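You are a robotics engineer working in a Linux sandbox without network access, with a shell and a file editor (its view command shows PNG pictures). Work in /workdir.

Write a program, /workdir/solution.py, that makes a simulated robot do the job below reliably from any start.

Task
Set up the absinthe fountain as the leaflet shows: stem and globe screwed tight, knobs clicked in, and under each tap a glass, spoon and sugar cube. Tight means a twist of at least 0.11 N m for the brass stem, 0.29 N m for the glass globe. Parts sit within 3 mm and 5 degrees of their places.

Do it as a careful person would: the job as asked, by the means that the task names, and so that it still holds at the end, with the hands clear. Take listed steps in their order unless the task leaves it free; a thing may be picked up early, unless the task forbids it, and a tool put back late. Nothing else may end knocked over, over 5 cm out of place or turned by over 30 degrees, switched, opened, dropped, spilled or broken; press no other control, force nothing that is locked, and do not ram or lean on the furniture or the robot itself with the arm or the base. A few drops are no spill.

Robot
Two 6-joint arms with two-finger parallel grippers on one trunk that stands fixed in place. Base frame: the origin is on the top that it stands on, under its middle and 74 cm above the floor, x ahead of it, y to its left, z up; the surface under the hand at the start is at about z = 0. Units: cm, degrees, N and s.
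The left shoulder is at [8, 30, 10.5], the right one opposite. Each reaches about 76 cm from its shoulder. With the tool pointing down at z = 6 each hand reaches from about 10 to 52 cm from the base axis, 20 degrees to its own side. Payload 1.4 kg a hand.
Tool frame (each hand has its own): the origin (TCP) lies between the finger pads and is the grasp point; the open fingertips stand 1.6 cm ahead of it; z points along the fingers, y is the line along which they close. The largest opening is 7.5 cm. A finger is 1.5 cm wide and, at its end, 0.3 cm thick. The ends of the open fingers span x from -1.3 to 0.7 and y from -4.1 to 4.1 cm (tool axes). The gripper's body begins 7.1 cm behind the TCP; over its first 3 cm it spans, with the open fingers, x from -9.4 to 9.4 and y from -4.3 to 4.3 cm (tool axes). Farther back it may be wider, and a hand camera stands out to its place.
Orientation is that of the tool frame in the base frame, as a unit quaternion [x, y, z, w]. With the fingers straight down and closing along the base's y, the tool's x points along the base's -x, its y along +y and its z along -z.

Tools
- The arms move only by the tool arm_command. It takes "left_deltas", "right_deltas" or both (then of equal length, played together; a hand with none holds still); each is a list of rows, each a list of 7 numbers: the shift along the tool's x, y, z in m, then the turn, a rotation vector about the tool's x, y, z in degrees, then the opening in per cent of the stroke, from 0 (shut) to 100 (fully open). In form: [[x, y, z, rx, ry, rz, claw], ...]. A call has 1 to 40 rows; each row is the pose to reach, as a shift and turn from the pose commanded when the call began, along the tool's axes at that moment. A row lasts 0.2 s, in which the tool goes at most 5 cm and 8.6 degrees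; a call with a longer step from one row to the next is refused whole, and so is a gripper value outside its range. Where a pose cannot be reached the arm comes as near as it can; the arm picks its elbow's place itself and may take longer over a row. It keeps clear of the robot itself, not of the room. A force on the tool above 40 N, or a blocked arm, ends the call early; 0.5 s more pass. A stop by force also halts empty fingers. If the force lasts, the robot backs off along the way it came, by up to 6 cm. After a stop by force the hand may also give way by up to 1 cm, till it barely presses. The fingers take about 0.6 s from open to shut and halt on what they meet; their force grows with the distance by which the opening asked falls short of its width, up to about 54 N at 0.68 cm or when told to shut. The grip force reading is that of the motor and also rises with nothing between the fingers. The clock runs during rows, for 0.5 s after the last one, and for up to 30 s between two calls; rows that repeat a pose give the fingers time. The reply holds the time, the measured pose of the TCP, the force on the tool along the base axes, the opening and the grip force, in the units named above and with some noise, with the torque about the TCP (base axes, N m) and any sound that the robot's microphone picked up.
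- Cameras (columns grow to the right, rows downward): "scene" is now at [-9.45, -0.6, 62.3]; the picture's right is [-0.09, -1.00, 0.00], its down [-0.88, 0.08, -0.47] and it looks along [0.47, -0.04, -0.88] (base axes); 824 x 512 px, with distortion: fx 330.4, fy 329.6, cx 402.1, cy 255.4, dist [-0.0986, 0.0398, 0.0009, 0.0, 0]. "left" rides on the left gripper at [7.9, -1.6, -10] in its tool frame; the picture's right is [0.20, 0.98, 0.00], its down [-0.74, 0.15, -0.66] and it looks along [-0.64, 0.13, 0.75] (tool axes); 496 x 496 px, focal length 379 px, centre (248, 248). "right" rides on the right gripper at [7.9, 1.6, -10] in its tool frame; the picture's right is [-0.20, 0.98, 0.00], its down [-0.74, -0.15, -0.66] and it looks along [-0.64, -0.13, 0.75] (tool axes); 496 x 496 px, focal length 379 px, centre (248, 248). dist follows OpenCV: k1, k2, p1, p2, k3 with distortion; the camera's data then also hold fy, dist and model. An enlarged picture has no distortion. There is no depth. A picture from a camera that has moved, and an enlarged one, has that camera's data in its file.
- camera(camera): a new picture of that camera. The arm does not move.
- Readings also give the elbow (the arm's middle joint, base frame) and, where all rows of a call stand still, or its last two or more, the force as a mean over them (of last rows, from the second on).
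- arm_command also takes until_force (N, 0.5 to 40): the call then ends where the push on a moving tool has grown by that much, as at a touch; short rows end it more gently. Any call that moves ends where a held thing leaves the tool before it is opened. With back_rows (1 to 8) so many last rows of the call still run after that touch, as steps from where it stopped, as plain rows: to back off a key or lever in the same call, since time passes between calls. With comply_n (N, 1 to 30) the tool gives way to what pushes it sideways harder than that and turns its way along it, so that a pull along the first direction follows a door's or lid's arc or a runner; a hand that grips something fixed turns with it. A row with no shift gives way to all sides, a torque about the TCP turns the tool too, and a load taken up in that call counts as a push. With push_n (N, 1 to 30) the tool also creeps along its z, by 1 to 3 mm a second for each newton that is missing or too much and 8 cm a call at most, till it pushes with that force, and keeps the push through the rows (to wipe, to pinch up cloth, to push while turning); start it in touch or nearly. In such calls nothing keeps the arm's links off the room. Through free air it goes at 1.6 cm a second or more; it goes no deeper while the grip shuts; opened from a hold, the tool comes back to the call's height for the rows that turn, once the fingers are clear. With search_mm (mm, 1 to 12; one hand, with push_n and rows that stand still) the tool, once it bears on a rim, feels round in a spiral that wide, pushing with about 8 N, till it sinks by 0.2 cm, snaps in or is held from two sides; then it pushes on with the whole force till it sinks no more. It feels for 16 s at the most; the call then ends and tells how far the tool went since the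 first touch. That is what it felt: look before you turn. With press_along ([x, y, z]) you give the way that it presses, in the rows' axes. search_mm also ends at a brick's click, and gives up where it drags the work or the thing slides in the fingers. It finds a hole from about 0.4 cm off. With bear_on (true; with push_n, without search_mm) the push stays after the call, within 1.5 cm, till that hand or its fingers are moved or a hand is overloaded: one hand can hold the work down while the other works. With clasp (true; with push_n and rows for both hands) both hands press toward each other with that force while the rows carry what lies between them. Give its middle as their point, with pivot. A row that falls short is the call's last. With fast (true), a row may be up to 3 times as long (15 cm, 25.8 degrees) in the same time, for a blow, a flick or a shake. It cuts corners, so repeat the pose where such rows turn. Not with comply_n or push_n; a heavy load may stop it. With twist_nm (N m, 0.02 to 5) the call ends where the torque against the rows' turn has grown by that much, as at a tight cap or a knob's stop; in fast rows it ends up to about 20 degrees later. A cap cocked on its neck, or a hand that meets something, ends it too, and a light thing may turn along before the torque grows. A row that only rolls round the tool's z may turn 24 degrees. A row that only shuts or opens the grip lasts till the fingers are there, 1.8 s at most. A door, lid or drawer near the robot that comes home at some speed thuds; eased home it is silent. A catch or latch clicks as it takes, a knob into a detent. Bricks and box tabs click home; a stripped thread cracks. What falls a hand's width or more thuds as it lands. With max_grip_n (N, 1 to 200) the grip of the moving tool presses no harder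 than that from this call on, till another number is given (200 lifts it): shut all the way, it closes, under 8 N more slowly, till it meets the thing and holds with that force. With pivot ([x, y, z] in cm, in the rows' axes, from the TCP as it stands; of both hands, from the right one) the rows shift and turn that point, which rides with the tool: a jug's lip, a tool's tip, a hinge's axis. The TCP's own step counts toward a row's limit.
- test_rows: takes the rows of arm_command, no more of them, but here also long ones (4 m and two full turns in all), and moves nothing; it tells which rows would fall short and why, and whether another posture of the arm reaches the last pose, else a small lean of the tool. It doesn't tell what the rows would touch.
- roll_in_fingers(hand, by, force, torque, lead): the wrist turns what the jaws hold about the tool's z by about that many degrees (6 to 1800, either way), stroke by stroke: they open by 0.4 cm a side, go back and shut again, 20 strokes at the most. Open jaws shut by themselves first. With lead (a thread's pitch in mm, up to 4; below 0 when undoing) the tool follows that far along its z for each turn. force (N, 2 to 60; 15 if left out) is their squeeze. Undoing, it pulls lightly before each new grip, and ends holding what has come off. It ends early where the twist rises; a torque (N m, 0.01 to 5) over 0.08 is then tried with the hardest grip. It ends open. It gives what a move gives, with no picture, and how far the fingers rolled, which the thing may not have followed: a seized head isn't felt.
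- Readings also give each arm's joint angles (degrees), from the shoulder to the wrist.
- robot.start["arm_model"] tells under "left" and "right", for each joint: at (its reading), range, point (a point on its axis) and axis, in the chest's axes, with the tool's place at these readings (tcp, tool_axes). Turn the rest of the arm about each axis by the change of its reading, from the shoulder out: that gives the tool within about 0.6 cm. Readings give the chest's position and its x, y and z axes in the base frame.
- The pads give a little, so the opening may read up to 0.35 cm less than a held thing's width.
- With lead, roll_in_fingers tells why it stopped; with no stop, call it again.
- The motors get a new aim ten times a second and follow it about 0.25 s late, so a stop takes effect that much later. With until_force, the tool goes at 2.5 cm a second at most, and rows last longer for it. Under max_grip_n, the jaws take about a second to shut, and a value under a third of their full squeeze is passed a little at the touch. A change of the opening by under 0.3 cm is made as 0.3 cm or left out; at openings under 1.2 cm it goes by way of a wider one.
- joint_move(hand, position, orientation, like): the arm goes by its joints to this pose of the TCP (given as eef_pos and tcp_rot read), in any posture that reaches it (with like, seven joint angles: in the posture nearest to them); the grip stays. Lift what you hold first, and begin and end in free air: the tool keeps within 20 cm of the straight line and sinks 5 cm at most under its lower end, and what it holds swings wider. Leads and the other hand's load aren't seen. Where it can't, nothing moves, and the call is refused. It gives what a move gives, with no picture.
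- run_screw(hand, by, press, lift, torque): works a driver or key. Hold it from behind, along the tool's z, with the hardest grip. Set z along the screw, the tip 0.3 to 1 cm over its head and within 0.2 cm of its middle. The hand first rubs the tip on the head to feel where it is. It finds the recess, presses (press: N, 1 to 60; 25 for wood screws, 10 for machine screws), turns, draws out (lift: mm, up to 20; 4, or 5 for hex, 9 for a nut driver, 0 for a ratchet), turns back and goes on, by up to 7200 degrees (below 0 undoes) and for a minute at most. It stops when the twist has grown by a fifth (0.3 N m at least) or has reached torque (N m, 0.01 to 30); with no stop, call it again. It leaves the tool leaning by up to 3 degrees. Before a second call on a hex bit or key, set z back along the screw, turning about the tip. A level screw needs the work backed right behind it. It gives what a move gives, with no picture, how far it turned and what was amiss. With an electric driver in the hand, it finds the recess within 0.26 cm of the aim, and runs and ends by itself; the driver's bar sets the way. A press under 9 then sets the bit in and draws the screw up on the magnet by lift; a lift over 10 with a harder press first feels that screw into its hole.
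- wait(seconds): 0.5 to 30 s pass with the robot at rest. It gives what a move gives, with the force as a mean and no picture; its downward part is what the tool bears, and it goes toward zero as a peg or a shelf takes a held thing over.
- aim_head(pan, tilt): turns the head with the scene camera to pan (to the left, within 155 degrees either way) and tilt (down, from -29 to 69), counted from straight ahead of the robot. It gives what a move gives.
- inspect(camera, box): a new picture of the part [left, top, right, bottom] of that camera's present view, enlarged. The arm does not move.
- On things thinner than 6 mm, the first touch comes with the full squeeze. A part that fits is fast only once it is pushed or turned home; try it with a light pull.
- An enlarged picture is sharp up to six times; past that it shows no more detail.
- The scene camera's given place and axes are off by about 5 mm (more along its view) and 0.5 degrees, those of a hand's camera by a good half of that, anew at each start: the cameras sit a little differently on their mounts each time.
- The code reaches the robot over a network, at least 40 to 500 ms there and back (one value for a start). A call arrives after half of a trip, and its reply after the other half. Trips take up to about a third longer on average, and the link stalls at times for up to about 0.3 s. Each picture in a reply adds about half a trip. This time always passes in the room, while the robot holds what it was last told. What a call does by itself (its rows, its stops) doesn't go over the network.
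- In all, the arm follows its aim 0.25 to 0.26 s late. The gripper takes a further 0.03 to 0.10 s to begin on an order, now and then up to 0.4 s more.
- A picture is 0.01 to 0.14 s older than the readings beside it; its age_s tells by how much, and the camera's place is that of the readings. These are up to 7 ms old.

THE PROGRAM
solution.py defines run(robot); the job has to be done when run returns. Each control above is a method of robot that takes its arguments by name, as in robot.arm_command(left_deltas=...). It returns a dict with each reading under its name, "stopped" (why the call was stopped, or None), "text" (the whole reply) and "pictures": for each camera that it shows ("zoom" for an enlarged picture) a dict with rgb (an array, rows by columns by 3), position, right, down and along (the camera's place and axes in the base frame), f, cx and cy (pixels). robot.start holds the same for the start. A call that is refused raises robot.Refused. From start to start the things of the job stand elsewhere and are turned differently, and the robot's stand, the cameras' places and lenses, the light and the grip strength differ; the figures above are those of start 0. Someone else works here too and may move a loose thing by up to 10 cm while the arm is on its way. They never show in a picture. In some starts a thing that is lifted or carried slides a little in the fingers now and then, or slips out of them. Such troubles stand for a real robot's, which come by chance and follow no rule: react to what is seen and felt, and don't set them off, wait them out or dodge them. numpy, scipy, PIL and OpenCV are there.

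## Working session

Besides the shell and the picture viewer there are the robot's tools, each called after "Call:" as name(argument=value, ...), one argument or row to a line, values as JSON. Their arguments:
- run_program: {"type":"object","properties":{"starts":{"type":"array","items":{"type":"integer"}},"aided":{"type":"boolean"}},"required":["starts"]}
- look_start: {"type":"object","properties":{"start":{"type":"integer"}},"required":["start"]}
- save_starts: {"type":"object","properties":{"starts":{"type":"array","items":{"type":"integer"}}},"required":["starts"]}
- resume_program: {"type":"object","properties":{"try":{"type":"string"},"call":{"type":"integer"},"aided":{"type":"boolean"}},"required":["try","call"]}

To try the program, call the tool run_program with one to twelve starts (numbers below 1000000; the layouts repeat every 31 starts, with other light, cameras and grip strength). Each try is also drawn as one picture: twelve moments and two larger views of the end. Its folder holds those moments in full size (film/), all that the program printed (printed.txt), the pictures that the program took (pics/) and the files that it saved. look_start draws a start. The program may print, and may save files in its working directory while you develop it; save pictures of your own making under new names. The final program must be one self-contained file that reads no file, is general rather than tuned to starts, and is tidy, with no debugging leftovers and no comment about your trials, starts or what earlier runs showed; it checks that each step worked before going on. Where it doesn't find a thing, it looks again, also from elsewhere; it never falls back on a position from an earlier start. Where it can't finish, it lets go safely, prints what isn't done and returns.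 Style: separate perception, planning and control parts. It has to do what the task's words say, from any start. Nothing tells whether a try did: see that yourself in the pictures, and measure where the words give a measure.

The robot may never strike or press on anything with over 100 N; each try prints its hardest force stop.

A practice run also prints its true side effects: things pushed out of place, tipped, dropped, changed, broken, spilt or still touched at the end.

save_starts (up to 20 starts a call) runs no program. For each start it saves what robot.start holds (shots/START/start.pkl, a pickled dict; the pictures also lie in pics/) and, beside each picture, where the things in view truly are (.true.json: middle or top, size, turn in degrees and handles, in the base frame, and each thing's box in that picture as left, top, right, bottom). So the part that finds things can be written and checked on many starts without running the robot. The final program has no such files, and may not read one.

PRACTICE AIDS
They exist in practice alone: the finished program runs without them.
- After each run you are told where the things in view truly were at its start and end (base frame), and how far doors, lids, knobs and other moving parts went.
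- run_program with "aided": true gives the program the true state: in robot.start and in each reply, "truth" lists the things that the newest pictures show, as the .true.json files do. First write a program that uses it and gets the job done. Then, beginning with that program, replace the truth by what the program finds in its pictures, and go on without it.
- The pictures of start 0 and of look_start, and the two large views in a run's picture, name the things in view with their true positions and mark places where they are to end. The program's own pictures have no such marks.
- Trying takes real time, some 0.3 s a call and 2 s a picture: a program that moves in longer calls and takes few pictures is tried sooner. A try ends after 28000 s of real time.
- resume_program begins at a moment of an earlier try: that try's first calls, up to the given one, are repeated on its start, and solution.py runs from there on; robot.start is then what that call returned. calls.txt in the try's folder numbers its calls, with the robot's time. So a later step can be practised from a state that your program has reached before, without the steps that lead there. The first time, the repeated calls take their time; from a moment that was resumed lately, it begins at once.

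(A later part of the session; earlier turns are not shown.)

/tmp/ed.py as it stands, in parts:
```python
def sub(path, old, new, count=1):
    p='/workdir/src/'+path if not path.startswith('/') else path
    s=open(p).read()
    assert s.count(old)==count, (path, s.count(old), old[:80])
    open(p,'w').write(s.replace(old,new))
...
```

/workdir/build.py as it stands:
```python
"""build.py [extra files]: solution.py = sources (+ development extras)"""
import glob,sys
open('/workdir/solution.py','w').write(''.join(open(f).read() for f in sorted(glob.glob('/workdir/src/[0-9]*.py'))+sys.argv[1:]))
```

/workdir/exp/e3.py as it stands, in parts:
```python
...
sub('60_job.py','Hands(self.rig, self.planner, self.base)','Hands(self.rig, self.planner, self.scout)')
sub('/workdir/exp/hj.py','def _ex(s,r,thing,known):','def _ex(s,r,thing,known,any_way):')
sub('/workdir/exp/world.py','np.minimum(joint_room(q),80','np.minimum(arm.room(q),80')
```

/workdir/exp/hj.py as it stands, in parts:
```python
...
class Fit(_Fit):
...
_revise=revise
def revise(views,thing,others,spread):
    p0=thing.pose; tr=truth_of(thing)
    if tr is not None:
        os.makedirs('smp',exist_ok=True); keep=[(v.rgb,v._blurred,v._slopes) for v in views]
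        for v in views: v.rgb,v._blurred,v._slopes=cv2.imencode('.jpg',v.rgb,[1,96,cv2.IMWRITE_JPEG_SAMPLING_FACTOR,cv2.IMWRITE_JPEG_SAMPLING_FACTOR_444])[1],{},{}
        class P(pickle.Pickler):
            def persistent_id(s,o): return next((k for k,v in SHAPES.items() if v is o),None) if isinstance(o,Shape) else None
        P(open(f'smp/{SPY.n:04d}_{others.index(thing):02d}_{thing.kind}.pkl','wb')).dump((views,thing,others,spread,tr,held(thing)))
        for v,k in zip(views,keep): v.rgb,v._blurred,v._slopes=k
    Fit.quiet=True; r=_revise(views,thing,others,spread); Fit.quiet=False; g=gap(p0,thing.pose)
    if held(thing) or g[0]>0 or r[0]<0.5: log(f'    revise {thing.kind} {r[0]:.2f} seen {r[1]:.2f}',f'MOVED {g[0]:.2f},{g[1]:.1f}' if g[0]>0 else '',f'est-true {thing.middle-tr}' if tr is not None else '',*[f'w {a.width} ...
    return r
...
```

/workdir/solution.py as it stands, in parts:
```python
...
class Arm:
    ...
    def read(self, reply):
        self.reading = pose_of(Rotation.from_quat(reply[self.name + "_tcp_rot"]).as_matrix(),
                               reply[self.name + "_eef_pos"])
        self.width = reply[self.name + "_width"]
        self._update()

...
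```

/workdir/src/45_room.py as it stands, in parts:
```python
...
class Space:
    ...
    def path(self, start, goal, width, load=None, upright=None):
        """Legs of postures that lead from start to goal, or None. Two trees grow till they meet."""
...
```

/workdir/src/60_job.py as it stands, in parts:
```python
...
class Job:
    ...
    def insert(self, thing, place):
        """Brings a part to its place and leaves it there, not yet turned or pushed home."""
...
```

```bash
cd /workdir; python - <<'E'
import sys; sys.path.insert(0,'exp')
from ed import *
sub('/workdir/exp/hj.py',"    if tr is not None:\n        os.makedirs('smp'","    if tr is not None and thing in others:\n        os.makedirs('smp'")
sub('/workdir/exp/hj.py',"    Fit.quiet=True; r=_revise(views,thing,others,spread); Fit.quiet=False;","    was,Fit.quiet=Fit.quiet,True; r=_revise(views,thing,others,spread); Fit.quiet=was;")
E
cat src/50_rig.py src/52_scout.py
```

```text
# ------------------------------------------------------------------------------------------------
# Control: moves and pictures
# ------------------------------------------------------------------------------------------------

class Setback(Exception):
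    """A move or a look did not go as planned."""


class Lost(Setback):
    """A thing is not where it was thought to be."""

    def __init__(self, thing):
        super().__init__(f"the {thing.kind} is not where it was")
        self.thing = thing


HEAD_TILT = 55


def pan_to(point):
    return float(np.clip(heading(point - [-3, 0, 0]), -75, 75))


class Rig:
    """The robot's controls, with the arms' models and the head camera's calibration."""

    def __init__(self, robot):
        self.robot = robot
        self.arms = [Arm("left", 1), Arm("right", -1)]
        self.head_error, self.home_pan, self.snaps = np.eye(4), None, 0
        self._note(robot.start)
        self.head_picture = robot.start["pictures"]["scene"]
        self.head_pose = camera_pose(self.head_picture)
        for arm in self.arms:
            arm.picture = robot.start["pictures"][arm.name]
            arm.mount = inverse(arm.reading) @ camera_pose(arm.picture)
            arm.lens.reset(arm.mount, (0.3, 0.25))

    def _note(self, reply):
        self.pan, self.tilt = reply["head pan, tilt"]
        for arm in self.arms:
            arm.read(reply)

    def call(self, control, **arguments):
        try:
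            reply = getattr(self.robot, control)(**arguments)
        except self.robot.Refused as refusal:
            raise Setback(f"{control} was refused: {refusal}") from None
        if "left_eef_pos" in reply:
            self._note(reply)
        self.snaps += "snap" in reply["text"].partition("heard")[2]
        return reply

    def other(self, arm):
        return self.arms[arm is self.arms[0]]

    # Moves

    def rows(self, arm, postures, openings=None, touching=False, **options):
        """Plays postures as rows; openings are in cm.

        In free air they count from where the arm stands, which makes up for its sag. After a call
        in touch with something they count from the last aim, which lies beyond what is touched.
        """
        openings = np.broadcast_to(arm.opening if openings is None else openings, len(postures))
        back = inverse(arm.as_read(self.aim(arm)))
        rows = []
        for T, opening in zip(back @ arm.as_read(np.array(postures)), openings):
            twist = to_twist(T)
            rows.append([*(twist[:3] / 100), *np.degrees(twist[3:]), min(100, 100 * opening / OPENING)])
        reply = self.call("arm_command", **{arm.name + "_deltas": np.array(rows).tolist()}, **options)
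        arm.opening = float(openings[-1])
        stopped = reply["stopped"] or ""
        arm.aim = postures[-1] if touching and not stopped else None
        if "left the tool" in stopped and arm.held:
            raise Lost(arm.held)
        if "blocked" in stopped or "force" in stopped or "leant on" in reply["text"]:
            arm.snags.append(arm.q)
            raise Setback(f"the {arm.name} arm met something")
        if "out of reach" in reply["text"] and gap(arm.present(), arm.tool(postures[-1]))[0] > 2:
            arm.snags.append(arm.q)
            raise Setback(f"the {arm.name} arm fell short")
        if stopped and not ("twist_nm" in options and "torque" in stopped):
            raise Setback(f"the {arm.name} arm was {stopped}")
        return reply

    def aim(self, arm):
        return arm.q if arm.aim is None else arm.aim

    def ease(self, arm, posture, step=1.5, **options):
        """Brings the aim to a posture in small steps, in touch with something."""
        start = self.aim(arm)
        count = min(int(np.abs(posture - start).max() / step) + 1, 38)
        return self.rows(arm, list(np.linspace(start, posture, count + 1)[1:]) + [posture], touching=True, **options)

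    def relax(self, arm):
        """Takes the aim back to where the arm stands, so that it no longer presses."""
        if arm.aim is not None:
            self.ease(arm, arm.q)
            arm.aim = None

    def follow(self, arm, legs, pace=1.0, rest=1, opening=None):
        """Moves along legs of postures, easing in and out of each."""
        self.relax(arm)
        timed = []
        for leg in legs:
            T = arm.as_read(leg)
            turns = Rotation.from_matrix(np.swapaxes(T[:-1, :3, :3], 1, 2) @ T[1:, :3, :3]).magnitude()
            efforts = np.maximum(norm(np.diff(T[:, :3, 3], axis=0)) / 3.6, np.degrees(turns) / 7) / pace
            effort = np.concatenate([[0], np.cumsum(efforts + 1e-6)])
            pieces = math.ceil(effort[-1] / 32)
            count = math.ceil(effort[-1] / pieces) + 2
            speeds = np.minimum(np.minimum(np.arange(1, count + 1), np.arange(count, 0, -1)), 3)
            for piece in range(pieces):
                marks = (piece + np.cumsum(speeds) / speeds.sum()) * effort[-1] / pieces
                timed.append(list(np.column_stack([np.interp(marks, effort, joint) for joint in leg.T])))
        timed[-1] += timed[-1][-1:] * rest
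        while timed:
            postures = timed.pop(0)
            while timed and len(postures) + len(timed[0]) <= 40:
                postures += timed.pop(0)
            self.rows(arm, postures, opening)

    def line(self, arm, target, step=0.5, turn=2.0):
        """Postures along the straight way from the tool's present pose to a target."""
        start = arm.present()
        postures = arm.solve(np.array([start] + straight(start, target, step, turn)))
        if arm.room(postures).min() < -1 or gap(start, target)[0] > 7:
            raise Setback("a straight move is out of reach")
        return postures

    def glide(self, arm, target, pace=0.35, within=None):
        """Moves the tool straight to a pose and, if asked, trims it to within so many cm."""
        self.follow(arm, [self.line(arm, target)], pace)
        for _ in range(4) if within else ():
            distance, angle = gap(arm.present(), target)
            if distance < within and angle < 6 * within:
                break
            if distance > 2.5:
                raise Setback(f"the {arm.name} hand did not get there")
            self.rows(arm, [arm.solve(target)] * 2)

    def grip(self, arm, opening, force=None):
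        """Opens or shuts the fingers where the hand stands."""
        limit = {} if force is None else {"max_grip_n": force}
        return self.rows(arm, [self.aim(arm)] * 2, opening, arm.aim is not None, **limit)

    # Pictures

    def aim_head(self, pan):
        if abs(pan - self.pan) + abs(HEAD_TILT - self.tilt) > 1:
            self.call("aim_head", pan=float(pan), tilt=HEAD_TILT)
            self.head_picture = self.call("camera", camera="scene")["pictures"]["scene"]
            self.head_pose = camera_pose(self.head_picture)

    def face(self, point):
        """Turns the head so that it sees a point, if possible as it stood when it was calibrated."""
        pan = pan_to(point)
        if abs(pan - self.home_pan) < 40:
            self.aim_head(self.home_pan)
        elif abs(pan - self.pan) > 25:
            self.aim_head(pan)

    def head_frame(self):
        """The head camera's pose. Its calibration holds best at the pan where it was made."""
        if self.home_pan is None:
            return Frame(self.head_pose @ self.head_error, (0.5, 0.5, 1.0, 0.5, 0.5, 0.5))
        return Frame(self.head_pose @ self.head_error, [0.03 + 0.007 * abs(self.pan - self.home_pan)] * 2)

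    def _enlarged(self, camera, picture, pose, points, margin):
        """A picture of the part of a camera's view that holds the points, or None if they are outside."""
        size = np.array(picture["rgb"].shape[1::-1])
        low, high = 0 * size, size
        if points is not None:
            local = apply(inverse(pose), points)
            flat = local[:, :2] / np.maximum(local[:, 2:], 1)
            k1, k2 = picture.get("dist", (0, 0))[:2]
            square = (flat * flat).sum(1, keepdims=True).clip(0, 2.5)
            pixels = flat * (1 + k1 * square + k2 * square ** 2) * picture["f"] + [picture["cx"], picture["cy"]]
            pad = margin * picture["f"] / max(norm(local).mean(), 1)
            low, high = np.maximum(pixels.min(0) - pad, 0), np.minimum(pixels.max(0) + pad, size)
            if (high - low).min() < 4:
                return None
            half = max(((high - low) / size).max(), 1 / 6) * size / 2
            centre = np.clip((low + high) / 2, half, size - half)
            low, high = centre - half, centre + half
        return self.call("inspect", camera=camera, box=[int(round(v)) for v in (*low, *high)])["pictures"]["zoom"]

    def head_view(self, frame, points=None, margin=1.5):
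        """A view from the head, enlarged round the points, or None."""
        picture = self._enlarged("scene", self.head_picture, frame.world, points, margin)
        if picture is None:
            return None
        blockers = [thing for arm in self.arms for thing in arm.body()]
        return View(picture, Frame(inverse(self.head_pose) @ camera_pose(picture), None, frame), blockers)

    def hand_view(self, arm, points=None, margin=1.5):
        """A view from a hand, enlarged round the points if there are any, or None."""
        if points is None:
            picture = self.call("camera", camera=arm.name)["pictures"][arm.name]
        else:
            picture = self._enlarged(arm.name, arm.picture, arm.lens.world, points, margin)
        if picture is None:
            return None
        frame = Frame(inverse(arm.reading @ arm.mount) @ camera_pose(picture), None, arm.lens)
        return View(picture, frame, [arm.palm, arm.fingers()] + self.other(arm).body())

    def park_both(self):
        """Folds both arms back from the start, out of the head camera's way."""
        for posture in (RAISED, PARKED):
            for arm in self.arms:
                self.follow(arm, [np.linspace(arm.q, posture, 20)])


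# ------------------------------------------------------------------------------------------------
# Control: looking for things
# ------------------------------------------------------------------------------------------------

# Things that are only kept clear of, and how many of each there may be.
FURNITURE = {"leaflet": 2, "stand": 1, "pick block": 1, "dish": 1, "block": 1}

# What is looked for, in this order, and the least likeness that counts.
LEAST = {"leaflet": 0.48, "stand": 0.42, "pick block": 0.36, "dish": 0.48, "block": 0.42, "globe": 0.33,
         "glass": 0.42, "stem": 0.58, "crossarm": 0.48, "lid": 0.46, "spoon": 0.6, "cube": 0.55, "knob": 0.48}


def around(point, distance):
    return np.clip([point[:2] - distance, point[:2] + distance], *REACH)


class Sight:
    """A camera's whole view with its tints, and a way to enlarge parts of it."""

    def __init__(self, view, enlarge, phantoms=()):
        self.view, self.enlarge, self.phantoms = view, enlarge, list(phantoms)
        self.table = table_colour(view)
        self.maps, self.enlarged = tint_maps(view, self.table), []

    def closer(self, thing):
        """An enlarged view of a thing, with its tints."""
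        corners = thing.corners()
        for view, maps in self.enlarged:
            pixels = view.project(corners)[0]
            if view.inside(pixels, 12).all() and np.ptp(pixels, axis=0).max() > 30:
                return view, maps
        view = self.enlarge(corners) or self.view
        self.enlarged = self.enlarged[-3:] + [(view, tint_maps(view, self.table))]
        return self.enlarged[-1]

    def examine(self, thing, known, any_way):
        """Fits a thing that may be here, and tells its likeness. Promising parts are enlarged."""
        least, score = LEAST[thing.kind], 0
        for close in (False, True):
            view, maps = self.closer(thing) if close else (self.view, self.maps)
            stand(thing, thing.pose, 1.5 * grain(thing.kind), 8)
            Fit([(view, thing)], known, 0.25)
            if close and any_way:
                revise([view], thing, known, askew(thing))
            score = likeness(view, maps, thing, known)
            if thing.kind not in PARTS or contrasts(view, maps, thing.kind, thing.pose, np.zeros((1, 3))) < least - 0.1:
                break
        return 0 if intrudes(thing, known, 0.8) else score

    def find(self, kind, known, area, any_way):
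        """The likeliest thing of a kind that is not known yet, and its likeness."""
        best, known, attitudes = (0, None), known + self.phantoms, RESTS[kind][:None if any_way else 1]
        for thing in sightings(self.view, self.maps, kind, attitudes, area, known + [POLE], 4):
            best = max(best, (self.examine(thing, known, any_way), thing), key=lambda item: item[0])
            if best[0] > LEAST[kind] + 0.2:
                break
        return best


class Scout:
    """Keeps the list of the things on the table."""

    def __init__(self, rig):
        self.rig, self.things, self.scores = rig, [], {}
        self.base = Thing("base", Frame())
        self.watched = {}    # how plainly the head last saw each tall part
        self.phantoms = []   # doubtful sightings by the head that a closer look did not bear out
        self.fruitless = 0   # searches in a row that left something missing; each makes it less choosy

    def all(self, kind):
        return [thing for thing in self.things if thing.kind == kind]

    def missing(self):
        return [kind for kind in LEAST if len(self.all(kind)) < PARTS.get(kind, 0)]

    def is_doubtful(self, thing):
        return self.scores[thing] < LEAST[thing.kind] + 0.15

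    def strike_off(self, thing):
        self.things.remove(thing)
        if self.is_doubtful(thing):
            self.phantoms.append(Thing(thing.kind, Frame(thing.pose)))

    def head_sight(self, pan):
        rig = self.rig
        rig.aim_head(pan)
        frame = Frame(rig.head_frame().pose)
        return Sight(rig.head_view(frame), functools.partial(rig.head_view, frame), self.phantoms)

    def hand_sight(self, arm):
        arm.lens.reset()
        return Sight(self.rig.hand_view(arm), functools.partial(self.rig.hand_view, arm))

    def gather(self, sight, kinds, area=REACH, any_way=False):
        """Adds what a sight shows of these kinds. A better match replaces a doubtful one."""
        for kind in kinds:
            count = (PARTS | FURNITURE)[kind]
            for _ in range(count):
                full = len(self.all(kind)) == count
                rival = min(filter(self.is_doubtful, self.all(kind)), key=self.scores.get, default=None) if full else None
                if full and rival is None:
                    break
                known = [thing for thing in self.things if thing is not rival]
                limits = {"leaflet": ([45, -np.inf], np.inf), "dish": around(self.base.position, 45)}
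                score, thing = sight.find(kind, known, np.clip(area, *limits.get(kind, REACH)), any_way)
                if score < self.scores.get(rival, LEAST[kind] - 0.03 * min(self.fruitless, 4)):
                    break
                self.things[:] = known + [thing]
                self.scores[thing] = score
        self.add_rest(sight)

    def add_rest(self, sight):
        """The spoons hide most of their rest, so it is fitted from where they lie."""
        spoons = self.all("spoon")
        if len(spoons) == 2 and not self.all("rest"):
            pose = pose_of(spoons[0].pose[:3, :3], (spoons[0].position + spoons[1].position) / 2)
            rest = Thing("rest", Frame())
            stand(rest, pose @ shift(0, -1, -REST_HEIGHT) @ rot_z(90), 0.4, 3)
            Fit([(sight.closer(rest)[0], rest)], self.things)
            self.things.append(rest)

    def find_base(self):
        """Finds the base, turns the head to it, and calibrates the head's camera by it."""
        rig, base = self.rig, self.base
        for pan in (0, -50, 50):
            sight = self.head_sight(pan)
            for guess in sightings(sight.view, sight.maps, "base", RESTS["base"], REACH, [POLE], 3):
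                rig.aim_head(pan_to(guess.position))
                frame = rig.head_frame()
                if self.fit_base(guess.pose, frame):
                    rig.head_error, rig.home_pan = inverse(rig.head_pose) @ frame.pose, rig.pan
                    return self.things.append(base)
        raise Setback("the base was not found")

    def follow_base(self, distance):
        """Whether the base is found again within a distance of where it was."""
        base, pose = self.base, self.base.pose
        others = [thing for thing in self.things if not thing.frame.rides_on(base.frame)]
        sight = self.head_sight(self.rig.home_pan)
        guesses = sightings(sight.view, sight.maps, "base", RESTS["base"], around(base.position, distance), others, 3)
        for guess in [guess.pose for guess in guesses] + [pose]:
            if self.fit_base(min(guess @ TURNS["base"], key=lambda turned: gap(turned, pose)[1]), self.rig.head_frame()):
                return True
        stand(base, pose, 0.01, 0.03)
        return False

    def fit_base(self, pose, frame):
        """Whether the head sees the base at about this pose."""
        base = self.base
        stand(base, pose, 2, 5)
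        view = self.rig.head_view(frame, base.corners(), 4)
        supported = view and Fit([(view, base)], self.things).support(base) > 0.6
        self.fix_base()
        return supported and agreement([view], base, self.things)[1] > 0.45

    def fix_base(self):
        stand(self.base, shift(*self.base.position[:2], 0) @ rot_z(heading(self.base.pose[:3, 0])), 0.01, 0.03)

    def survey(self):
        """Sights toward the base and to both sides of it."""
        return (self.head_sight(pan_to(self.base.position + [0, side, 0])) for side in (0, -45, 45))

    def keep_watch(self):
        """Makes sure that the tall parts on the table, which an arm could knock over, have not been moved."""
        tall = [thing for thing in self.all("glass") + self.all("globe") if thing.frame.parent is None]
        sight = tall and self.head_sight(self.rig.home_pan)
        for thing in tall:
            others = [other for other in self.things if other is not thing]
            if Trace(sight.view, thing, others).visible > 0.8:
                score = sight.examine(Thing(thing.kind, Frame(thing.pose)), others, False)
                if score < 0.5 * self.watched.get(thing, 0):
                    raise Lost(thing)
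                self.watched[thing] = score

    def blind_spots(self, near):
        """Spots of the table to show to a hand's camera: those near a point or hidden from the head first."""
        grid = np.stack(np.meshgrid((16, 32, 48), np.arange(-75, 76, 18) + self.base.position[1], 0), -1).reshape(-1, 3)
        grid = grid[np.abs(grid[:, 1]) < REACH[1, 1] - 10]
        blockers = self.things + [thing for arm in self.rig.arms for thing in arm.parked_body()]
        hidden = np.mean([hidden_by(blockers, grid + [x, y, 1], self.rig.head_pose[:3, 3])
                          for x, y in itertools.product((-6, 0, 6), repeat=2)], 0)
        return grid[np.argsort(norm(grid - near) - 60 * hidden)]
```

```bash
cd /workdir; cat src/55_hands.py
```

```text
# ------------------------------------------------------------------------------------------------
# Control: looking, taking, carrying and letting go
# ------------------------------------------------------------------------------------------------

FINGER_PLAY = 0.09   # both fingers together may stand this far to one side


def slip(arm, down, across, turn):
    """Covariance of the held thing's pose if it may have slid between the pads, down and across, and turned."""
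    up, skew = arm.present()[2, :3], turn * (0.04 if arm.grip.flat else 0.3)
    pads = inverse(arm.held.frame.pose) @ rot_y(math.degrees(math.atan2(up[0], up[2])))
    return scatter((across, FINGER_PLAY, down, skew, turn, skew), pads)


def far_apart(postures, count):
    """Some of the postures: a middling one, then each as far from those before as can be."""
    chosen = []
    for _ in range(min(count, len(postures))):
        apart = [norm(postures - q) for q in chosen] or [-norm(postures - postures.mean(0))]
        chosen.append(postures[np.min(apart, 0).argmax()])
    return chosen


class Hands:
    """Moves things about, steered by the cameras."""

    def __init__(self, rig, planner, scout):
        self.rig, self.planner, self.scout = rig, planner, scout
        self.things, self.base = scout.things, scout.base
        self.calibrated, self.vouched = set(), set()   # arms; things that were found again in the same place

    # Looking

    def views(self, arm, points):
        """New views of some points: the head's, enlarged round them, and the hand's."""
        rig = self.rig
        rig.face(points.mean(0))
        views = [rig.head_view(rig.head_frame(), points), rig.hand_view(arm)]
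        return [view for view in views if view]

    def look(self, arm, wanted, views):
        """Fits the wanted things, and with them the hand's true pose, to the views."""
        arm.loosen()
        arm.lens.reset(spread=(0.02, 0.05))
        fit = Fit([(view, thing) for view in views for thing in wanted], self.things)
        arm.learn()
        arm.lens.reset(arm.lens.expected)
        for frame in fit.frames:
            if any(thing.frame.rides_on(frame) for thing in wanted) and frame is not arm.frame:
                frame.reset(spread=frame.posterior + 0.002 * frame.covariance)
        return fit

    def calibrate(self, arm):
        """Finds the hand camera's place from the fingers, and the arm's errors from views of a landmark."""
        landmark, q = self.planner.landmark(arm)
        if landmark.frame.parent is None and landmark is not self.base:
            stand(landmark, landmark.pose, 0.3, 3)
        fingers, misses = [], 0
        for posture in far_apart(q, 5):
            self.travel(arm, posture, opening=OPENING)
            arm.lens.reset(arm.lens.pose, (0.3, 0.25))
            view = self.rig.hand_view(arm)
            view.blockers = [arm.palm]
            if Fit([(view, arm.fingers())]).traces:
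                fingers.append(to_twist(inverse(arm.mount) @ arm.lens.pose))
            arm.lens.reset(arm.mount @ from_twist(np.median(fingers or [np.zeros(6)], 0)))
            view.blockers += [arm.fingers()] + self.rig.other(arm).body()
            fit = self.look(arm, [landmark], [view] if landmark is self.base else self.views(arm, landmark.corners()))
            misses += not fit.traces
            if misses == 2:
                raise Lost(landmark)
        self.calibrated.add(arm)

    def look_in_hand(self, arm, guides=(), points=None):
        """Finds how the held thing sits in the fingers, among the things that guide it."""
        thing, frame = arm.held, arm.held.frame
        if arm.width < arm.grip.width / 2:
            raise Lost(thing)
        views = self.views(arm, thing.corners() if points is None else points)
        frame.reset(arm.seat[0], arm.seat[1] + slip(arm, 0.08, 0.04, 1.2))
        self.look(arm, [*guides, thing], views)
        if guides:
            self.confirm(self.base, views)
        fitted = frame.pose
        borne, seen = revise(views, thing, self.things, slip(arm, 0.3, 0.15, 5))
        if frame.pose is not fitted or not guides:
            arm.seat = frame.pose, frame.covariance
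        if borne < 0.3 and seen > 1:
            raise Setback(f"the {thing.kind} is not seen in the hand")

    def measure(self, thing):
        """Measures a thing on the table from two sides. Returns how well the hand's views bear it out."""
        arm, postures = self.planner.vantage(thing.middle, thing)
        self.bring_out(arm)
        stand(thing, thing.pose, 2, 8)
        by_head, by_hand = [], []
        for posture in far_apart(postures[:15], 2):
            self.travel(arm, posture, opening=OPENING)
            *by_head, view = self.views(arm, thing.corners())
            self.look(arm, [thing], by_head + [view])
            by_hand.append(view.detach())
        revise(by_hand + by_head, thing, self.things, askew(thing))
        borne, seen = agreement(by_hand, thing, self.things)
        return borne if seen > 0.3 else 1

    def close_views(self, thing, guides):
        """Enlarged views of a part on the fountain from two sides, by a hand's camera."""
        arm, postures = self.planner.vantage(thing.middle, thing)
        self.bring_out(arm)
        views = []
        for posture in far_apart(postures, 2):
            self.travel(arm, posture, opening=OPENING)
            self.look(arm, guides, [self.rig.hand_view(arm)])
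            views += [view.detach() for view in [self.rig.hand_view(arm, thing.corners(), 4)] if view]
        return views

    def confirm(self, thing, views, least=0.4):
        """Makes sure that views which take in a thing show it where it is thought to be."""
        borne, seen = agreement(views, thing, self.things)
        if seen > 0.25 and borne < least:
            raise Lost(thing)

    # Moving

    def travel(self, arm, goal, level=False, opening=None, pace=1.0):
        """Goes to a posture by a clear way; `level` keeps the held thing upright where it can."""
        load = upright = None
        width = arm.width if arm.held else max(arm.width, opening or 0)
        if arm.held:
            load = apply(arm.held.frame.pose, arm.held.shape.skin)
            upright = arm.held.frame.pose[:3, 2] if level else None
        search = functools.partial(self.planner.space(arm, arm.held, False).path, arm.q, goal, width, load)
        legs = search(upright) or (search() if level else None)
        if legs is None:
            arm.snags.append(goal)
            raise Setback(f"the {arm.name} arm has no clear way")
        self.rig.follow(arm, legs, pace, 3, opening)

    def park(self, arm):
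        if norm(arm.q - PARKED) > 8:
            self.travel(arm, PARKED)

    def bring_out(self, arm):
        """Makes an arm ready to work."""
        self.park(self.rig.other(arm))
        if arm not in self.calibrated:
            self.calibrate(arm)

    def rise(self, arm, height):
        """Lifts the hand straight up by this much, or as far as that leads into the clear."""
        q = arm.solve(shift(0, 0, np.arange(0, height + 0.1, 0.5)) @ arm.present())
        load = arm.held and apply(arm.held.frame.pose, arm.held.shape.skin)
        gaps = self.planner.space(arm, arm.held, False).clearance(q, arm.width, load)
        free = np.append(gaps >= min(gaps[0] - 0.3, 1), False).argmin()
        if free > 1 and arm.room(q[1]) > 0:
            self.rig.follow(arm, [q[:free]], 0.3)

    def reach(self, thing, hold, guides=()):
        """Brings the open fingers round a thing."""
        arm, grip, grasp = hold
        self.travel(arm, arm.solve(thing.pose @ grasp @ shift(0, 0, -grip.back)), opening=grip.opening)
        arm.grip = grip
        views = self.views(arm, thing.corners())
        if guides:
            self.look(arm, [*guides, thing], views)
            self.confirm(self.base, views)
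            self.confirm(thing, views, 0.3)
        else:
            stand(thing, thing.pose, 0.4, 5)
            if self.look(arm, [thing], views).support(thing) < 0.55 and thing not in self.vouched:
                raise Lost(thing)
            self.vouched.discard(thing)
        self.rig.glide(arm, thing.pose @ grasp @ shift(0, 0, -grip.back / 2))
        arm.engaged = True
        self.rig.glide(arm, thing.pose @ grasp, 0.25, 0.1)
        if grip.press:
            self.rig.glide(arm, thing.pose @ grasp @ shift(0, 0, grip.press), 0.15)

    def shut_on(self, thing, hold):
        arm, grip, _ = hold
        self.rig.grip(arm, 0, grip.force)
        if not -0.6 < arm.width - grip.width < 0.42:
            raise Lost(thing)

    def take(self, thing, hold, lift=LIFT + 0.4, guides=()):
        """Takes a thing and lifts it."""
        arm = hold.arm
        self.reach(thing, hold, guides)
        self.shut_on(thing, hold)
        arm.held, arm.source = thing, thing.pose
        skew = 0 if hold.grip.flat else 1
        miss = to_twist(inverse(arm.present()) @ thing.pose @ hold.grasp) * [1, 0, 1, skew, 1, skew]
        thing.frame.parent = arm.frame
        thing.frame.reset(from_twist(miss) @ inverse(hold.grasp))
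        arm.seat = thing.frame.pose, slip(arm, 0.13, 0.13, 3)
        self.rig.glide(arm, shift(0, 0, lift) @ arm.present(), within=0.4)
        self.look_in_hand(arm)

    def carry(self, arm, goal):
        """Carries the held thing to above the handiest of a goal's poses, and returns that one."""
        thing = arm.held
        grasp = inverse(thing.frame.pose)
        costs = self.planner.goal_costs(self.planner.space(arm, thing), arm.grip, goal, grasp[None], True)[0]
        if np.isinf(costs).all():
            raise Setback(f"the {thing.kind} cannot be put in place as it is held")
        goal = goal.only(costs.argmin())
        level = thing.kind in ("glass", "globe") and lean(thing.pose) < 20
        self.travel(arm, arm.solve(shift(0, 0, goal.lift) @ goal.pose @ grasp), level, pace=0.7)
        return goal

    def line_up(self, arm, goal, height, guides, within=0.08):
        """Brings the held thing to this height straight above its goal, as the cameras show it."""
        thing = arm.held
        for attempt in range(8):
            points = np.vstack([thing.corners(), apply(goal.pose, thing.shape.corners)])
            self.look_in_hand(arm, guides, points)
            aim = shift(0, 0, height) @ goal.pose
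            miss = norm((thing.position - aim[:3, 3]) * [1, 1, 0.3])
            if miss < within * (1 + attempt / 5) and gap(thing.pose, aim)[1] < 1.2 + attempt / 8:
                return
            self.rig.glide(arm, aim @ inverse(thing.frame.pose), 0.25, 0.06)
        raise Setback(f"the {thing.kind} could not be lined up")

    def lower(self, arm, goal, height):
        self.rig.glide(arm, shift(0, 0, height) @ goal.pose @ inverse(arm.held.frame.pose), 0.15, 0.08)

    def height_over(self, arm, goal):
        return arm.held.position[2] - goal.pose[2, 3]

    def feel_in(self, arm, goal, rim, enough):
        """Lowers the held thing into a close fit, circling under a light push wherever it catches."""
        seat = goal.pose @ inverse(arm.held.frame.pose)
        self.rig.glide(arm, shift(0, 0, rim - 0.15) @ seat, 0.15)
        angles, radius, lead = np.linspace(0, 4 * np.pi, 17)[1:], 0.1, 0
        while radius < 0.6:
            before = self.height_over(arm, goal)
            if before < enough:
                return self.rig.relax(arm)
            radii = radius * np.minimum(np.minimum(angles, angles[-1] - angles) / 2, 1)
            heights = np.maximum(before - lead * angles / angles[-1], 0)
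            postures = arm.solve(shift(radii * np.cos(angles), radii * np.sin(angles), heights) @ seat)
            self.rig.rows(arm, arm.pressing(postures, arm.held.position, 2), touching=True)
            sunk = before - self.height_over(arm, goal)
            radius, lead = (0.06, min(2 * sunk, 0.6)) if sunk > 0.07 else (radius + 0.12, 0)
            if sunk > 0.07 and before - sunk < rim - 0.25:
                seat = shift(0, 0, sunk - before) @ arm.present()
        raise Setback(f"the {arm.held.kind} did not go in")

    def let_go(self, arm, pose=None):
        """Opens the fingers and draws the hand back. What it held is taken to rest at `pose`."""
        if arm.held:
            stand(arm.held, arm.held.pose if pose is None else pose, 0.25, 4)
        opening = min(OPENING, max(arm.grip.opening, arm.width + 0.8 * (arm.opening == 0)))
        self.rig.rows(arm, [self.rig.aim(arm)] * 3, np.linspace(arm.width, opening, 4)[1:])
        arm.held = None
        q = arm.solve(arm.present() @ shift(0, 0, -np.linspace(0, arm.grip.back + 0.3, 10)))
        self.rig.follow(arm, [q[:max(2, np.append(arm.room(q) > -1, False).argmin())]], 0.3)
        arm.engaged = False

    def abandon(self, arm):
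        """Lowers the held thing onto whatever is under it, and lets go."""
        q = arm.solve(shift(0, 0, -np.arange(0, 40, 0.3)) @ arm.present())
        load = apply(arm.held.frame.pose, arm.held.shape.skin)
        free = np.append(self.planner.space(arm, arm.held, False).clearance(q, arm.width, load) > 0.1, False).argmin()
        if free > 1:
            self.rig.follow(arm, [q[:free]], 0.3)
        self.let_go(arm)

    def set_down(self, arm, goal, guides=(), height=0.03):
        """Lowers the held thing onto its goal and lets go."""
        self.line_up(arm, goal, 0.7, guides, 0.08 if guides else 0.4)
        self.lower(arm, goal, height)
        self.let_go(arm, goal.pose)

    def bring(self, thing, goal):
        """Carries a thing to above its goal, setting it down and taking it anew where that is needed."""
        for _ in range(12):
            arm = next((arm for arm in self.rig.arms if arm.held is thing), None)
            if arm is None:
                self.scout.keep_watch()
            route = self.planner.route(thing, goal) or self.planner.imagine(caution=-1).route(thing, goal)
            if route is None:
                break
            if arm:
                where = self.carry(arm, route.first_stop)
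                if route.first_stop is goal:
                    return arm, where
                self.set_down(arm, where)
            else:
                ready = route.hold.arm in self.calibrated
                self.bring_out(route.hold.arm)
                if ready:
                    self.take(thing, route.hold)
        raise Setback(f"no way was found to bring the {thing.kind} to its place")

    def hold_on(self, things):
        """The handiest hold on one of some things that stay about where they are, its arm made ready."""
        options = [(*self.planner.hold(thing, GRIPS[thing.kind][0]), thing) for thing in things]
        _, hold, thing = min(options, key=lambda option: option[0])
        if hold is None:
            raise Setback(f"the {thing.kind} cannot be reached")
        self.bring_out(hold.arm)
        return thing, hold

    def swing(self, crossarm, knobs, guides):
        """Takes the crossarm by a knob and swings it in line with the base."""
        knob, hold = self.hold_on(knobs)
        arm, base = hold.arm, self.base
        crossarm.frame.reset(spread=FREEDOM["crossarm"])
        self.reach(knob, hold, guides)
        self.rig.grip(arm, 0, 15)
        for _ in range(5):
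            crossarm.frame.reset(spread=scatter((0.02, 0.02, 0.02, 0.1, 0.1, 1)))
            self.look(arm, guides, self.views(arm, crossarm.corners()))
            back = rot_z(-heading(crossarm.frame.pose[:3, 0]))
            if gap(back, np.eye(4))[1] < 0.4:
                break
            self.rig.glide(arm, base.pose @ back @ inverse(base.pose) @ arm.present(), 0.15, 0.05)
            crossarm.frame.reset(back @ crossarm.frame.pose, FREEDOM["crossarm"])
        self.let_go(arm)
        return arm

    def click(self, knob, guides):
        """Pushes a knob home, harder and harder till it snaps."""
        hold = self.planner.push(knob)
        if hold is None:
            raise Setback("the knob cannot be pushed")
        rig, arm, hover = self.rig, hold.arm, HOVER * (hold.grip is PUSH)
        self.bring_out(arm)
        self.reach(knob, hold, guides)
        touch = shift(0, 0, -hover) @ knob.pose @ hold.grasp
        if hover:
            rig.glide(arm, touch, 0.15)
        else:
            self.shut_on(knob, hold)
        q, snaps = arm.solve(touch), rig.snaps
        for force in range(8, 37, 4):
            if rig.snaps == snaps:
                rig.ease(arm, arm.pressing(q, knob.position, force))
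        rig.ease(arm, q)
        if hover:
            rig.glide(arm, shift(0, 0, 2 * hover) @ touch, 0.15)
        self.let_go(arm)
        return arm

    def screw(self, thing, torque, guides):
        """Turns a part down its thread stroke by stroke, till it holds against this torque."""
        hold, span = self.planner.stroke(thing)
        if hold is None:
            raise Setback(f"the {thing.kind} cannot be turned")
        rig, arm = self.rig, hold.arm
        self.bring_out(arm)
        self.reach(thing, hold, guides)
        stroke = arm.solve(thing.pose @ rot_z(-np.linspace(0, span, span // 5 + 1)) @ hold.grasp)
        seated = False
        for _ in range(5 * 360 // span):
            self.shut_on(thing, hold)
            if not seated:
                seated = rig.rows(arm, list(stroke[1:]), touching=True, twist_nm=0.08)["stopped"]
            elif self.tighten(thing, hold, span, torque):
                self.let_go(arm)
                return arm
            else:
                seated = False
            back = stroke[norm(stroke - arm.q).argmin()::-1]
            rig.grip(arm, hold.grip.opening)
            rig.rows(arm, [*back, back[-1], back[-1]], touching=True)
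        raise Setback(f"the {thing.kind} did not come tight")

    def tighten(self, thing, hold, span, torque):
        """Twists a gripped part harder and harder, without pushing it aside, till the wrist reads this torque."""
        arm, _, grasp = hold
        axis, readings = apply(thing.pose, grasp[2, 3] * UP), [0]
        for twist in np.arange(0.3, 3.5, 0.1):
            angle = -heading((inverse(thing.pose) @ arm.present() @ inverse(grasp))[:3, 0])
            q = arm.solve(thing.pose @ rot_z(-angle) @ grasp)
            if angle > span or min(readings[-2:]) >= torque:
                break
            readings.append(self.rig.ease(arm, arm.pressing(q, axis, 5, twist))[arm.name + "_torque"][2])
        self.rig.ease(arm, arm.pressing(q, axis, 0, 0.2))
        return min(readings[-2:]) >= torque
```

```bash
cd /workdir; cat src/60_job.py src/48_places.py
```

```text
# ------------------------------------------------------------------------------------------------
# The job
# ------------------------------------------------------------------------------------------------

PATIENCE = 8   # setbacks at one place before giving up
STAGINGS = 4   # rounds of moving parts to where they can be reached


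class Job:
    """Follows the leaflet, checks each step, and goes back to whatever is not right."""

    def __init__(self, robot):
        self.rig = Rig(robot)
        self.scout = Scout(self.rig)
        self.base, self.things = self.scout.base, self.scout.things
        self.planner = Planner(self.rig.arms, self.things, self.rig.head_pose[:3, 3])
        self.hands = Hands(self.rig, self.planner, self.scout)
        self.places, self.last_seen = leaflet_places(), {}
        self.stagings, self.snaps_before = STAGINGS, {}

    def run(self):
        """A part that is in its place but cannot be put quite right does not hold up the later steps."""
        setbacks = collections.Counter()
        while True:
            place = next((place for place in self.places
                          if not place.done and not (place.thing and setbacks[place] >= PATIENCE)), None)
            if setbacks[place] >= PATIENCE:
                break
            try:
                self.find_all(place)
                if place:
                    self.fill(place)
                elif self.finish():
                    break
            except Setback as setback:
                print(f"Setback: {setback}")
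                setbacks[place] += 1
                self.recover(setback, setbacks[place] % 2 == 0)
        self.wind_up()

    # Finding

    def find_all(self, place):
        """Makes sure that the parts are known, at least those for this place."""
        if self.base not in self.things:
            self.scout.find_base()
            for sight in self.scout.survey():
                self.scout.gather(sight, LEAST)
            self.last_seen = dict.fromkeys(self.scout.missing(), self.base.position)
            if not self.last_seen:
                self.planner.mark_out()
        self.follow_base()
        if any(arm.held for arm in self.rig.arms):
            return
        if self.last_seen or (place and place.kind in self.scout.missing()):
            self.look_again()
            self.planner.mark_out()
        if place and not place.thing and not self.loose(place.kind):
            raise Setback(f"no {place.kind} was found")

    def clear_view(self):
        for arm in self.rig.arms:
            self.hands.rise(arm, 8 * (norm(arm.q - PARKED) > 8))
            self.hands.park(arm)

    def follow_base(self):
        """Finds the base again if it is lost."""
        if "base" in self.last_seen:
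            if not self.scout.follow_base(14):
                self.clear_view()
                if not self.scout.follow_base(30):
                    raise Setback("the base was not found")
            del self.last_seen["base"]

    def look_again(self):
        """Looks for missing parts near where they were, then all round, then from above with the hands."""
        scout, hands, places = self.scout, self.hands, self.last_seen
        self.last_seen = {}
        for parked in (False, True):
            for kind in [kind for kind in scout.missing() if kind in places]:
                if parked:
                    self.clear_view()
                self.rig.face(places[kind])
                self.search(scout.head_sight(self.rig.pan), around(places[kind], 15))
        for sight in scout.survey() if scout.missing() else ():
            self.search(sight, REACH)
        spots = [*places.values(), *scout.blind_spots(next(iter(places.values()), self.base.position))[:14]]
        for spot in itertools.takewhile(lambda _: scout.missing(), spots):
            arm, postures = self.planner.vantage(spot)
            for posture in far_apart(postures, scout.fruitless % 4 + 1)[-1:]:
                hands.bring_out(arm)
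                hands.travel(arm, posture, opening=OPENING)
                self.search(scout.hand_sight(arm), around(spot, 22))
        scout.fruitless = scout.fruitless + 1 if scout.missing() else 0
        if scout.fruitless:
            scout.phantoms.clear()
        hands.vouched = {thing for kind, spot in places.items() for thing in scout.all(kind)
                         if norm(thing.middle - spot) < 0.8}

    def search(self, sight, area):
        """Takes in the missing parts that a sight shows, lying any way, if a close look bears them out."""
        scout, known = self.scout, list(self.things)
        scout.gather(sight, scout.missing(), area, True)
        for thing in [thing for thing in self.things if thing not in known and thing.kind in PARTS]:
            if self.hands.measure(thing) < 0.4 - 0.05 * scout.fruitless:
                scout.strike_off(thing)

    def loose(self, kind):
        return [thing for thing in self.scout.all(kind) if all(place.thing is not thing for place in self.places)]

    def guides(self, place):
        """What the cameras go by near a place: the base, the stem and what the part rests on."""
        near = dict.fromkeys([self.places[0], place.under])
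        return [self.base] + [other.thing for other in near if other and other is not place and other.thing]

    # The steps

    def fill(self, place):
        """Does what is still to do at a place, or at a like one that is better done first."""
        if place.thing is None:
            free = [other for other in self.places if other.kind == place.kind and other.thing is None]
            held = [arm.held for arm in self.rig.arms if arm.held]
            if held and held[0].kind != place.kind:
                return self.put_aside(held[0])
            if self.stagings and not held:
                self.stage()
            _, thing, place, *_ = rehearse(self.planner, self.base, held or self.loose(place.kind), free)
            self.snaps_before[place] = self.rig.snaps
            arm = self.insert(thing, place)
        elif place.kind not in (*SCREWED, "knob"):
            arm = self.adjust(place)
        if place.kind in SCREWED:
            arm = self.hands.screw(place.thing, SCREWED[place.kind], self.guides(place))
            place.seat(place.thing, self.base)
        elif place.kind == "knob":
            arm = self.hands.click(place.thing, self.guides(place))
            if self.rig.snaps == self.snaps_before[place]:
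                raise Setback("the knob has not clicked")
            place.seat(place.thing, self.base)
        place.done = True
        for each in self.rig.arms:
            each.snags, each.mishaps = [], []
        self.review(arm)
        if not place.done:
            raise Setback(f"the {place.kind} is not quite in its place")

    def stage(self):
        """Moves the parts that would be out of reach when their turn comes."""
        while self.stagings:
            self.stagings -= 1
            free = [place for place in self.places if place.thing is None]
            things = [thing for kind in PARTS for thing in self.loose(kind)]
            moves = 0
            for thing, spots in hemmed_in(self.planner, self.base, things, free):
                if self.planner.route(thing, spots):
                    self.hands.set_down(*self.hands.bring(thing, spots))
                    moves += 1
            self.stagings *= moves > 0

    def insert(self, thing, place):
        """Brings a part to its place and leaves it there, not yet turned or pushed home."""
        hands, guides = self.hands, self.guides(place)
        arm, goal = hands.bring(thing, place.goal(self.base))
        if place.kind in SCREWED:
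            hands.line_up(arm, goal, 1.15, guides)
            hands.feel_in(arm, goal, 0.75, 0.25)
        elif place.kind == "crossarm":
            hands.line_up(arm, goal, 4.5, guides)
            hands.lower(arm, goal, 3.3)
            hands.feel_in(arm, goal, 3.0, 0.15)
        elif place.kind == "knob":
            place.under.thing.frame.reset(spread=FREEDOM["crossarm"])
            hands.line_up(arm, goal, 1.7, guides, 0.05)
            for height in (1.2, 0.7, 0.2):
                hands.lower(arm, goal, height)
        else:
            hands.line_up(arm, goal, 1.1 if place.kind == "lid" else 0.7, guides)
            hands.lower(arm, goal, 0.03 if place.kind == "glass" else 0.1)
        try:
            hands.let_go(arm)
        finally:
            if not arm.held:
                place.seat(thing, self.base, 0.15 * (place.kind in (*SCREWED, "knob")))
        return arm

    def adjust(self, place):
        """Puts right a part that is nearly in its place."""
        hands, thing, guides = self.hands, place.thing, self.guides(place)
        knobs = [other.thing for other in self.places if other.kind == "knob" and other.done]
        if place.kind == "crossarm" and knobs:
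            return hands.swing(thing, knobs, guides + [thing])
        hold, goal = hands.hold_on([thing])[1], place.goal(self.base)
        goal = goal.only(np.argmin([gap(thing.pose, pose)[1] for pose in goal.poses]))
        try:
            hands.take(thing, hold, 0.6, guides)
            hands.set_down(hold.arm, goal, guides, 0.1)
        finally:
            if hold.arm.held:
                place.thing = None
            elif thing.frame.parent is None:
                place.seat(thing, self.base)
        return hold.arm

    def put_aside(self, thing):
        stops = self.planner.stops(thing, Goal(thing.pose))[0][:100]
        self.hands.set_down(*self.hands.bring(thing, Goal(stops[:, None] @ TURNS[thing.kind])))

    # Checking

    def review(self, arm=None):
        """Measures the base and the parts on it anew, and notes which are not in their places."""
        rig, base = self.rig, self.base
        filled = [place for place in self.places if place.thing]
        parts = [place.thing for place in filled]
        rig.face(base.position)
        frame = rig.head_frame()
        views = [rig.head_view(frame, np.vstack([thing.corners() for thing in [base] + parts]))]
        views += [rig.hand_view(arm)] if arm else []
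        stand(base, base.pose, 0.3, 2)
        for place in filled:
            place.thing.frame.reset(spread=scatter(FREEDOM[place.kind]) / 6)
        self.hands.look(arm or rig.arms[0], [base] + parts, views)
        self.scout.fix_base()
        self.hands.confirm(base, views)
        doubtful = []
        for place in filled:
            frame = place.thing.frame
            before = frame.pose, frame.covariance
            borne, seen = revise(views, place.thing, self.things, scatter(FREEDOM[place.kind]))
            if (borne < 0.35 and seen > 0.6) or not place.is_right(base, self.places):
                doubtful.append(place)
                frame.reset(*before)
        for place in doubtful:
            self.examine(place)

    def examine(self, place):
        """Settles by a close look whether a part is in its place."""
        thing, spread = place.thing, scatter(FREEDOM[place.kind])
        others = [self.base] + [other.thing for other in self.places if other.thing and other is not place]
        views = self.hands.close_views(thing, others)
        thing.frame.reset(spread=spread / 3)
        Fit([(view, part) for part in others + [thing] for view in views], self.things)
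        borne, seen = revise(views, thing, self.things, spread)
        if borne < 0.3 and seen > 0.6:
            self.forget(thing)
        place.done = place.done and place.is_right(self.base, self.places)

    def finish(self):
        """Whether a last look, with the hands out of the way, finds nothing new to put right."""
        done = [place for place in self.places if place.done]
        for arm in self.rig.arms:
            self.hands.park(arm)
        self.review()
        return all(place.done for place in done)

    # Setbacks

    def recover(self, setback, afresh):
        """Gets the hands clear after a setback, forgets what is not where it was, and looks for harm done.

        To begin afresh, what is held is put down.
        """
        hands, lost = self.hands, setback.thing if isinstance(setback, Lost) else None
        doubtful = [place for place in self.places if lost and place.thing is lost]
        jolted = any(arm.snags or arm.held for arm in self.rig.arms)
        try:
            for arm in self.rig.arms:
                arm.mishaps.append(arm.q)
                if arm.held and (arm.held is lost or arm.width < arm.grip.width / 2):
                    lost, arm.held = arm.held, None
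                    doubtful = [place for place in self.places if place.thing is None and place.kind == lost.kind
                                and norm(self.base.pose @ place.pose[:, 3] - lost.pose[:, 3]) < 1.5]
                    for place in doubtful:
                        place.seat(lost, self.base)
            if lost in self.things and not doubtful:
                self.forget(lost)
            for arm in self.rig.arms:
                self.rig.relax(arm)
                if arm.engaged and not arm.held:
                    hands.let_go(arm)
                elif arm.held or (arm.snags and norm(arm.q - PARKED) > 8):
                    hands.rise(arm, 3)
            self.follow_base()
            for arm in self.rig.arms:
                if arm.held:
                    hands.look_in_hand(arm)
                    if afresh:
                        self.put_aside(arm.held)
            for place in doubtful:
                self.examine(place)
            if jolted and self.base in self.things and not any(arm.held for arm in self.rig.arms):
                self.review()
        except Setback as further:
            print(f"Setback: {further}")

    def forget(self, thing):
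        self.stagings = STAGINGS
        self.last_seen[thing.kind] = thing.middle
        if thing is not self.base:
            self.scout.strike_off(thing)
        for place in self.places:
            if place.thing is thing:
                place.thing, place.done = None, False

    def wind_up(self):
        """Lets go safely, takes the hands away and says what is not done."""
        for arm in self.rig.arms:
            with contextlib.suppress(Setback):
                if arm.held:
                    self.put_aside(arm.held)
            with contextlib.suppress(Setback):
                if arm.held:
                    self.hands.abandon(arm)
                elif arm.engaged:
                    self.hands.let_go(arm)
            with contextlib.suppress(Setback):
                self.hands.park(arm)
        undone = [place.kind for place in self.places if not place.done]
        print("Not done: " + ", ".join(undone) if undone else "The fountain is set up.")


def run(robot):
    job = Job(robot)
    job.rig.park_both()
    job.run()


# ------------------------------------------------------------------------------------------------
# Planning: the leaflet's places, and which part goes to which
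# ------------------------------------------------------------------------------------------------

RIM = SLAB_TOP + GLASS_HEIGHT
HUB_SEAT = BOSS_TOP + STEM_COLLAR
GLOBE_SEAT = HUB_SEAT + HUB_HEIGHT

SCREWED = {"stem": 0.3, "globe": 0.5}   # twists to be read at the wrist in N m, with room for its friction

# How a part in its place may be off: along and about its own axes.
ON_PIN, ON_LEVEL = (0.02, 0.02, 0.25, 0.15, 0.15, 0.01), (0.25, 0.25, 0.02, 0.2, 0.2, 4)
FREEDOM = {"stem": ON_PIN, "glass": ON_LEVEL, "spoon": ON_LEVEL, "cube": ON_LEVEL, "knob": ON_PIN, "globe": ON_PIN,
           "crossarm": (0.02, 0.02, 0.2, 0.3, 0.3, 3), "lid": (0.15, 0.15, 0.15, 3, 3, 0.01)}


class Place:
    """A part's pose in the base's frame, the place that it rests on, and the thing that is in it.

    The part is lowered from `lift` above its goal, which lies `proud` above the pose.
    """

    def __init__(self, kind, x, z, lift, under=None, proud=0.0):
        self.kind, self.pose, self.lift, self.under, self.proud = kind, shift(x, 0, z), lift, under, proud
        self.thing, self.done = None, False

    def carrier(self, base):
        """The thing that the part is measured from, and its pose in that thing's frame."""
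        if self.kind in ("knob", "lid") and self.under.thing:
            return self.under.thing, inverse(self.under.pose) @ self.pose
        return base, self.pose

    def goal(self, base):
        """The lid may come in aslant, since a hand hardly reaches down from so high."""
        carrier, pose = self.carrier(base)
        leans = np.array([0, 6, 12] if self.kind == "lid" else [0])[:, None]
        raised = pose @ shift(0, 0, self.proud + SHAPES[self.kind].bounds[1, 0] * np.sin(np.radians(leans)))
        turns = TURNS[self.kind]
        return Goal(raised @ turns @ rot_y(-leans), carrier, self.lift, np.repeat(0.4 * leans, len(turns)))

    def seat(self, thing, base, height=0.0):
        """Says that a thing is in this place, or so much above it."""
        carrier, pose = self.carrier(base)
        self.thing, thing.frame.parent = thing, carrier.frame
        thing.frame.reset(shift(0, 0, height) @ pose, FREEDOM[self.kind])

    def error(self, base):
        """How far the part is from its place, in cm and degrees."""
        carrier, pose = self.carrier(base)
        return misfit(self.kind, self.thing.pose, carrier.pose @ pose)

    def is_right(self, base, places):
        """Stricter while a part is easy to get at. The crossarm is swung straight once its knobs are in."""
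        distance, angle = self.error(base)
        later = [place for place in places[places.index(self):] if place.thing and place.kind != self.kind]
        borne = sum(place.done for place in places if place.under is self)
        limit = (4.5, 4.5, 1.2, 1.7)[borne] if self.kind == "crossarm" else 3.5
        return distance < (0.25 if later or self.kind in SCREWED else 0.18) and angle < limit


def leaflet_places():
    """The places in the order of the leaflet's steps."""
    stem = Place("stem", 0, BOSS_TOP, 2.3, proud=0.35)
    glasses = [Place("glass", x, SLAB_TOP, 2) for x in (-RING_X, RING_X)]
    spoons = [Place("spoon", glass.pose[0, 3], RIM, 1.5, glass) for glass in glasses]
    cubes = [Place("cube", spoon.pose[0, 3], RIM + SPOON_THICKNESS, 1.5, spoon) for spoon in spoons]
    crossarm = Place("crossarm", 0, HUB_SEAT, 5.3, stem)
    knobs = [Place("knob", x, HUB_SEAT + SOCKET_TOP - KNOB_PIN, 2.6, crossarm) for x in (-SOCKET_X, SOCKET_X)]
    globe = Place("globe", 0, GLOBE_SEAT, 2, crossarm, proud=0.3)
    lid = Place("lid", 0, GLOBE_SEAT + GLOBE_HEIGHT - LID_PLUG, 2, globe)
    return [stem, *glasses, *spoons, *cubes, crossarm, *knobs, globe, lid]


Rehearsal = collections.namedtuple("Rehearsal", "cost thing place stuck after")


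def rehearse(planner, base, things, places):
    """Tries in the mind each order in which like things may go to their places, and returns the best.

    It tells which thing goes first and where, which get stuck, and how the table is afterward.
    """
    for by_stops in (False, True):
        options = []
        for ordered, filled in itertools.product(*map(itertools.permutations, (things, places))):
            cost, stuck, ahead = 0, [], planner
            for thing, place in zip(ordered, filled):
                route = ahead.route(thing, place.goal(base), by_stops)
                cost += route.cost if route else 60 + 10 * (thing is ordered[0])
                stuck += [] if route else [(thing, place, ahead)]
                ahead = ahead.imagine([thing], [Thing(thing.kind, Frame(base.pose @ place.pose))])
            options.append(Rehearsal(cost, ordered[0], filled[0], stuck, ahead))
        best = min(options, key=lambda option: option.cost)
        if not best.stuck:
            break
    return best


def foresee(planner, base, things, places):
    """Rehearses the rest of the job with wide margins: what it costs, and which things get stuck."""
    planner, cost, stuck = planner.imagine(caution=1), 0, []
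    for kind, group in itertools.groupby(places, lambda place: place.kind):
        like = [thing for thing in things if thing.kind == kind]
        if like:
            step = rehearse(planner, base, like, list(group))
            planner, cost, stuck = step.after, cost + step.cost, stuck + step.stuck
    return cost, stuck


def hemmed_in(planner, base, things, places):
    """The things that the half-built fountain will put out of reach, each with better spots for it.

    The spoons' handles may point to either side; while none is laid, the better side is taken.
    """
    spoons = [place for place in places if place.kind == "spoon"]
    options = []
    for _ in range(2 if len(spoons) == 2 else 1):
        for place in spoons if len(spoons) == 2 else ():
            place.pose = place.pose @ rot_z(180)
        options.append((*foresee(planner, base, things, places), [place.pose for place in spoons]))
    _, stuck, poses = min(options, key=lambda option: option[0])
    for place, pose in zip(spoons, poses):
        place.pose = pose
    for thing, place, ahead in stuck:
        spots = ahead.staging(thing, place.goal(base), planner) if thing.kind != "spoon" else []
        if len(spots):
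            yield thing, Goal(spots[:, None] @ TURNS[thing.kind])
```

```bash
cd /workdir; python build.py exp/hj.py exp/drop.py; python -c "import ast;ast.parse(open('solution.py').read())"
```

```text
(no output)
```

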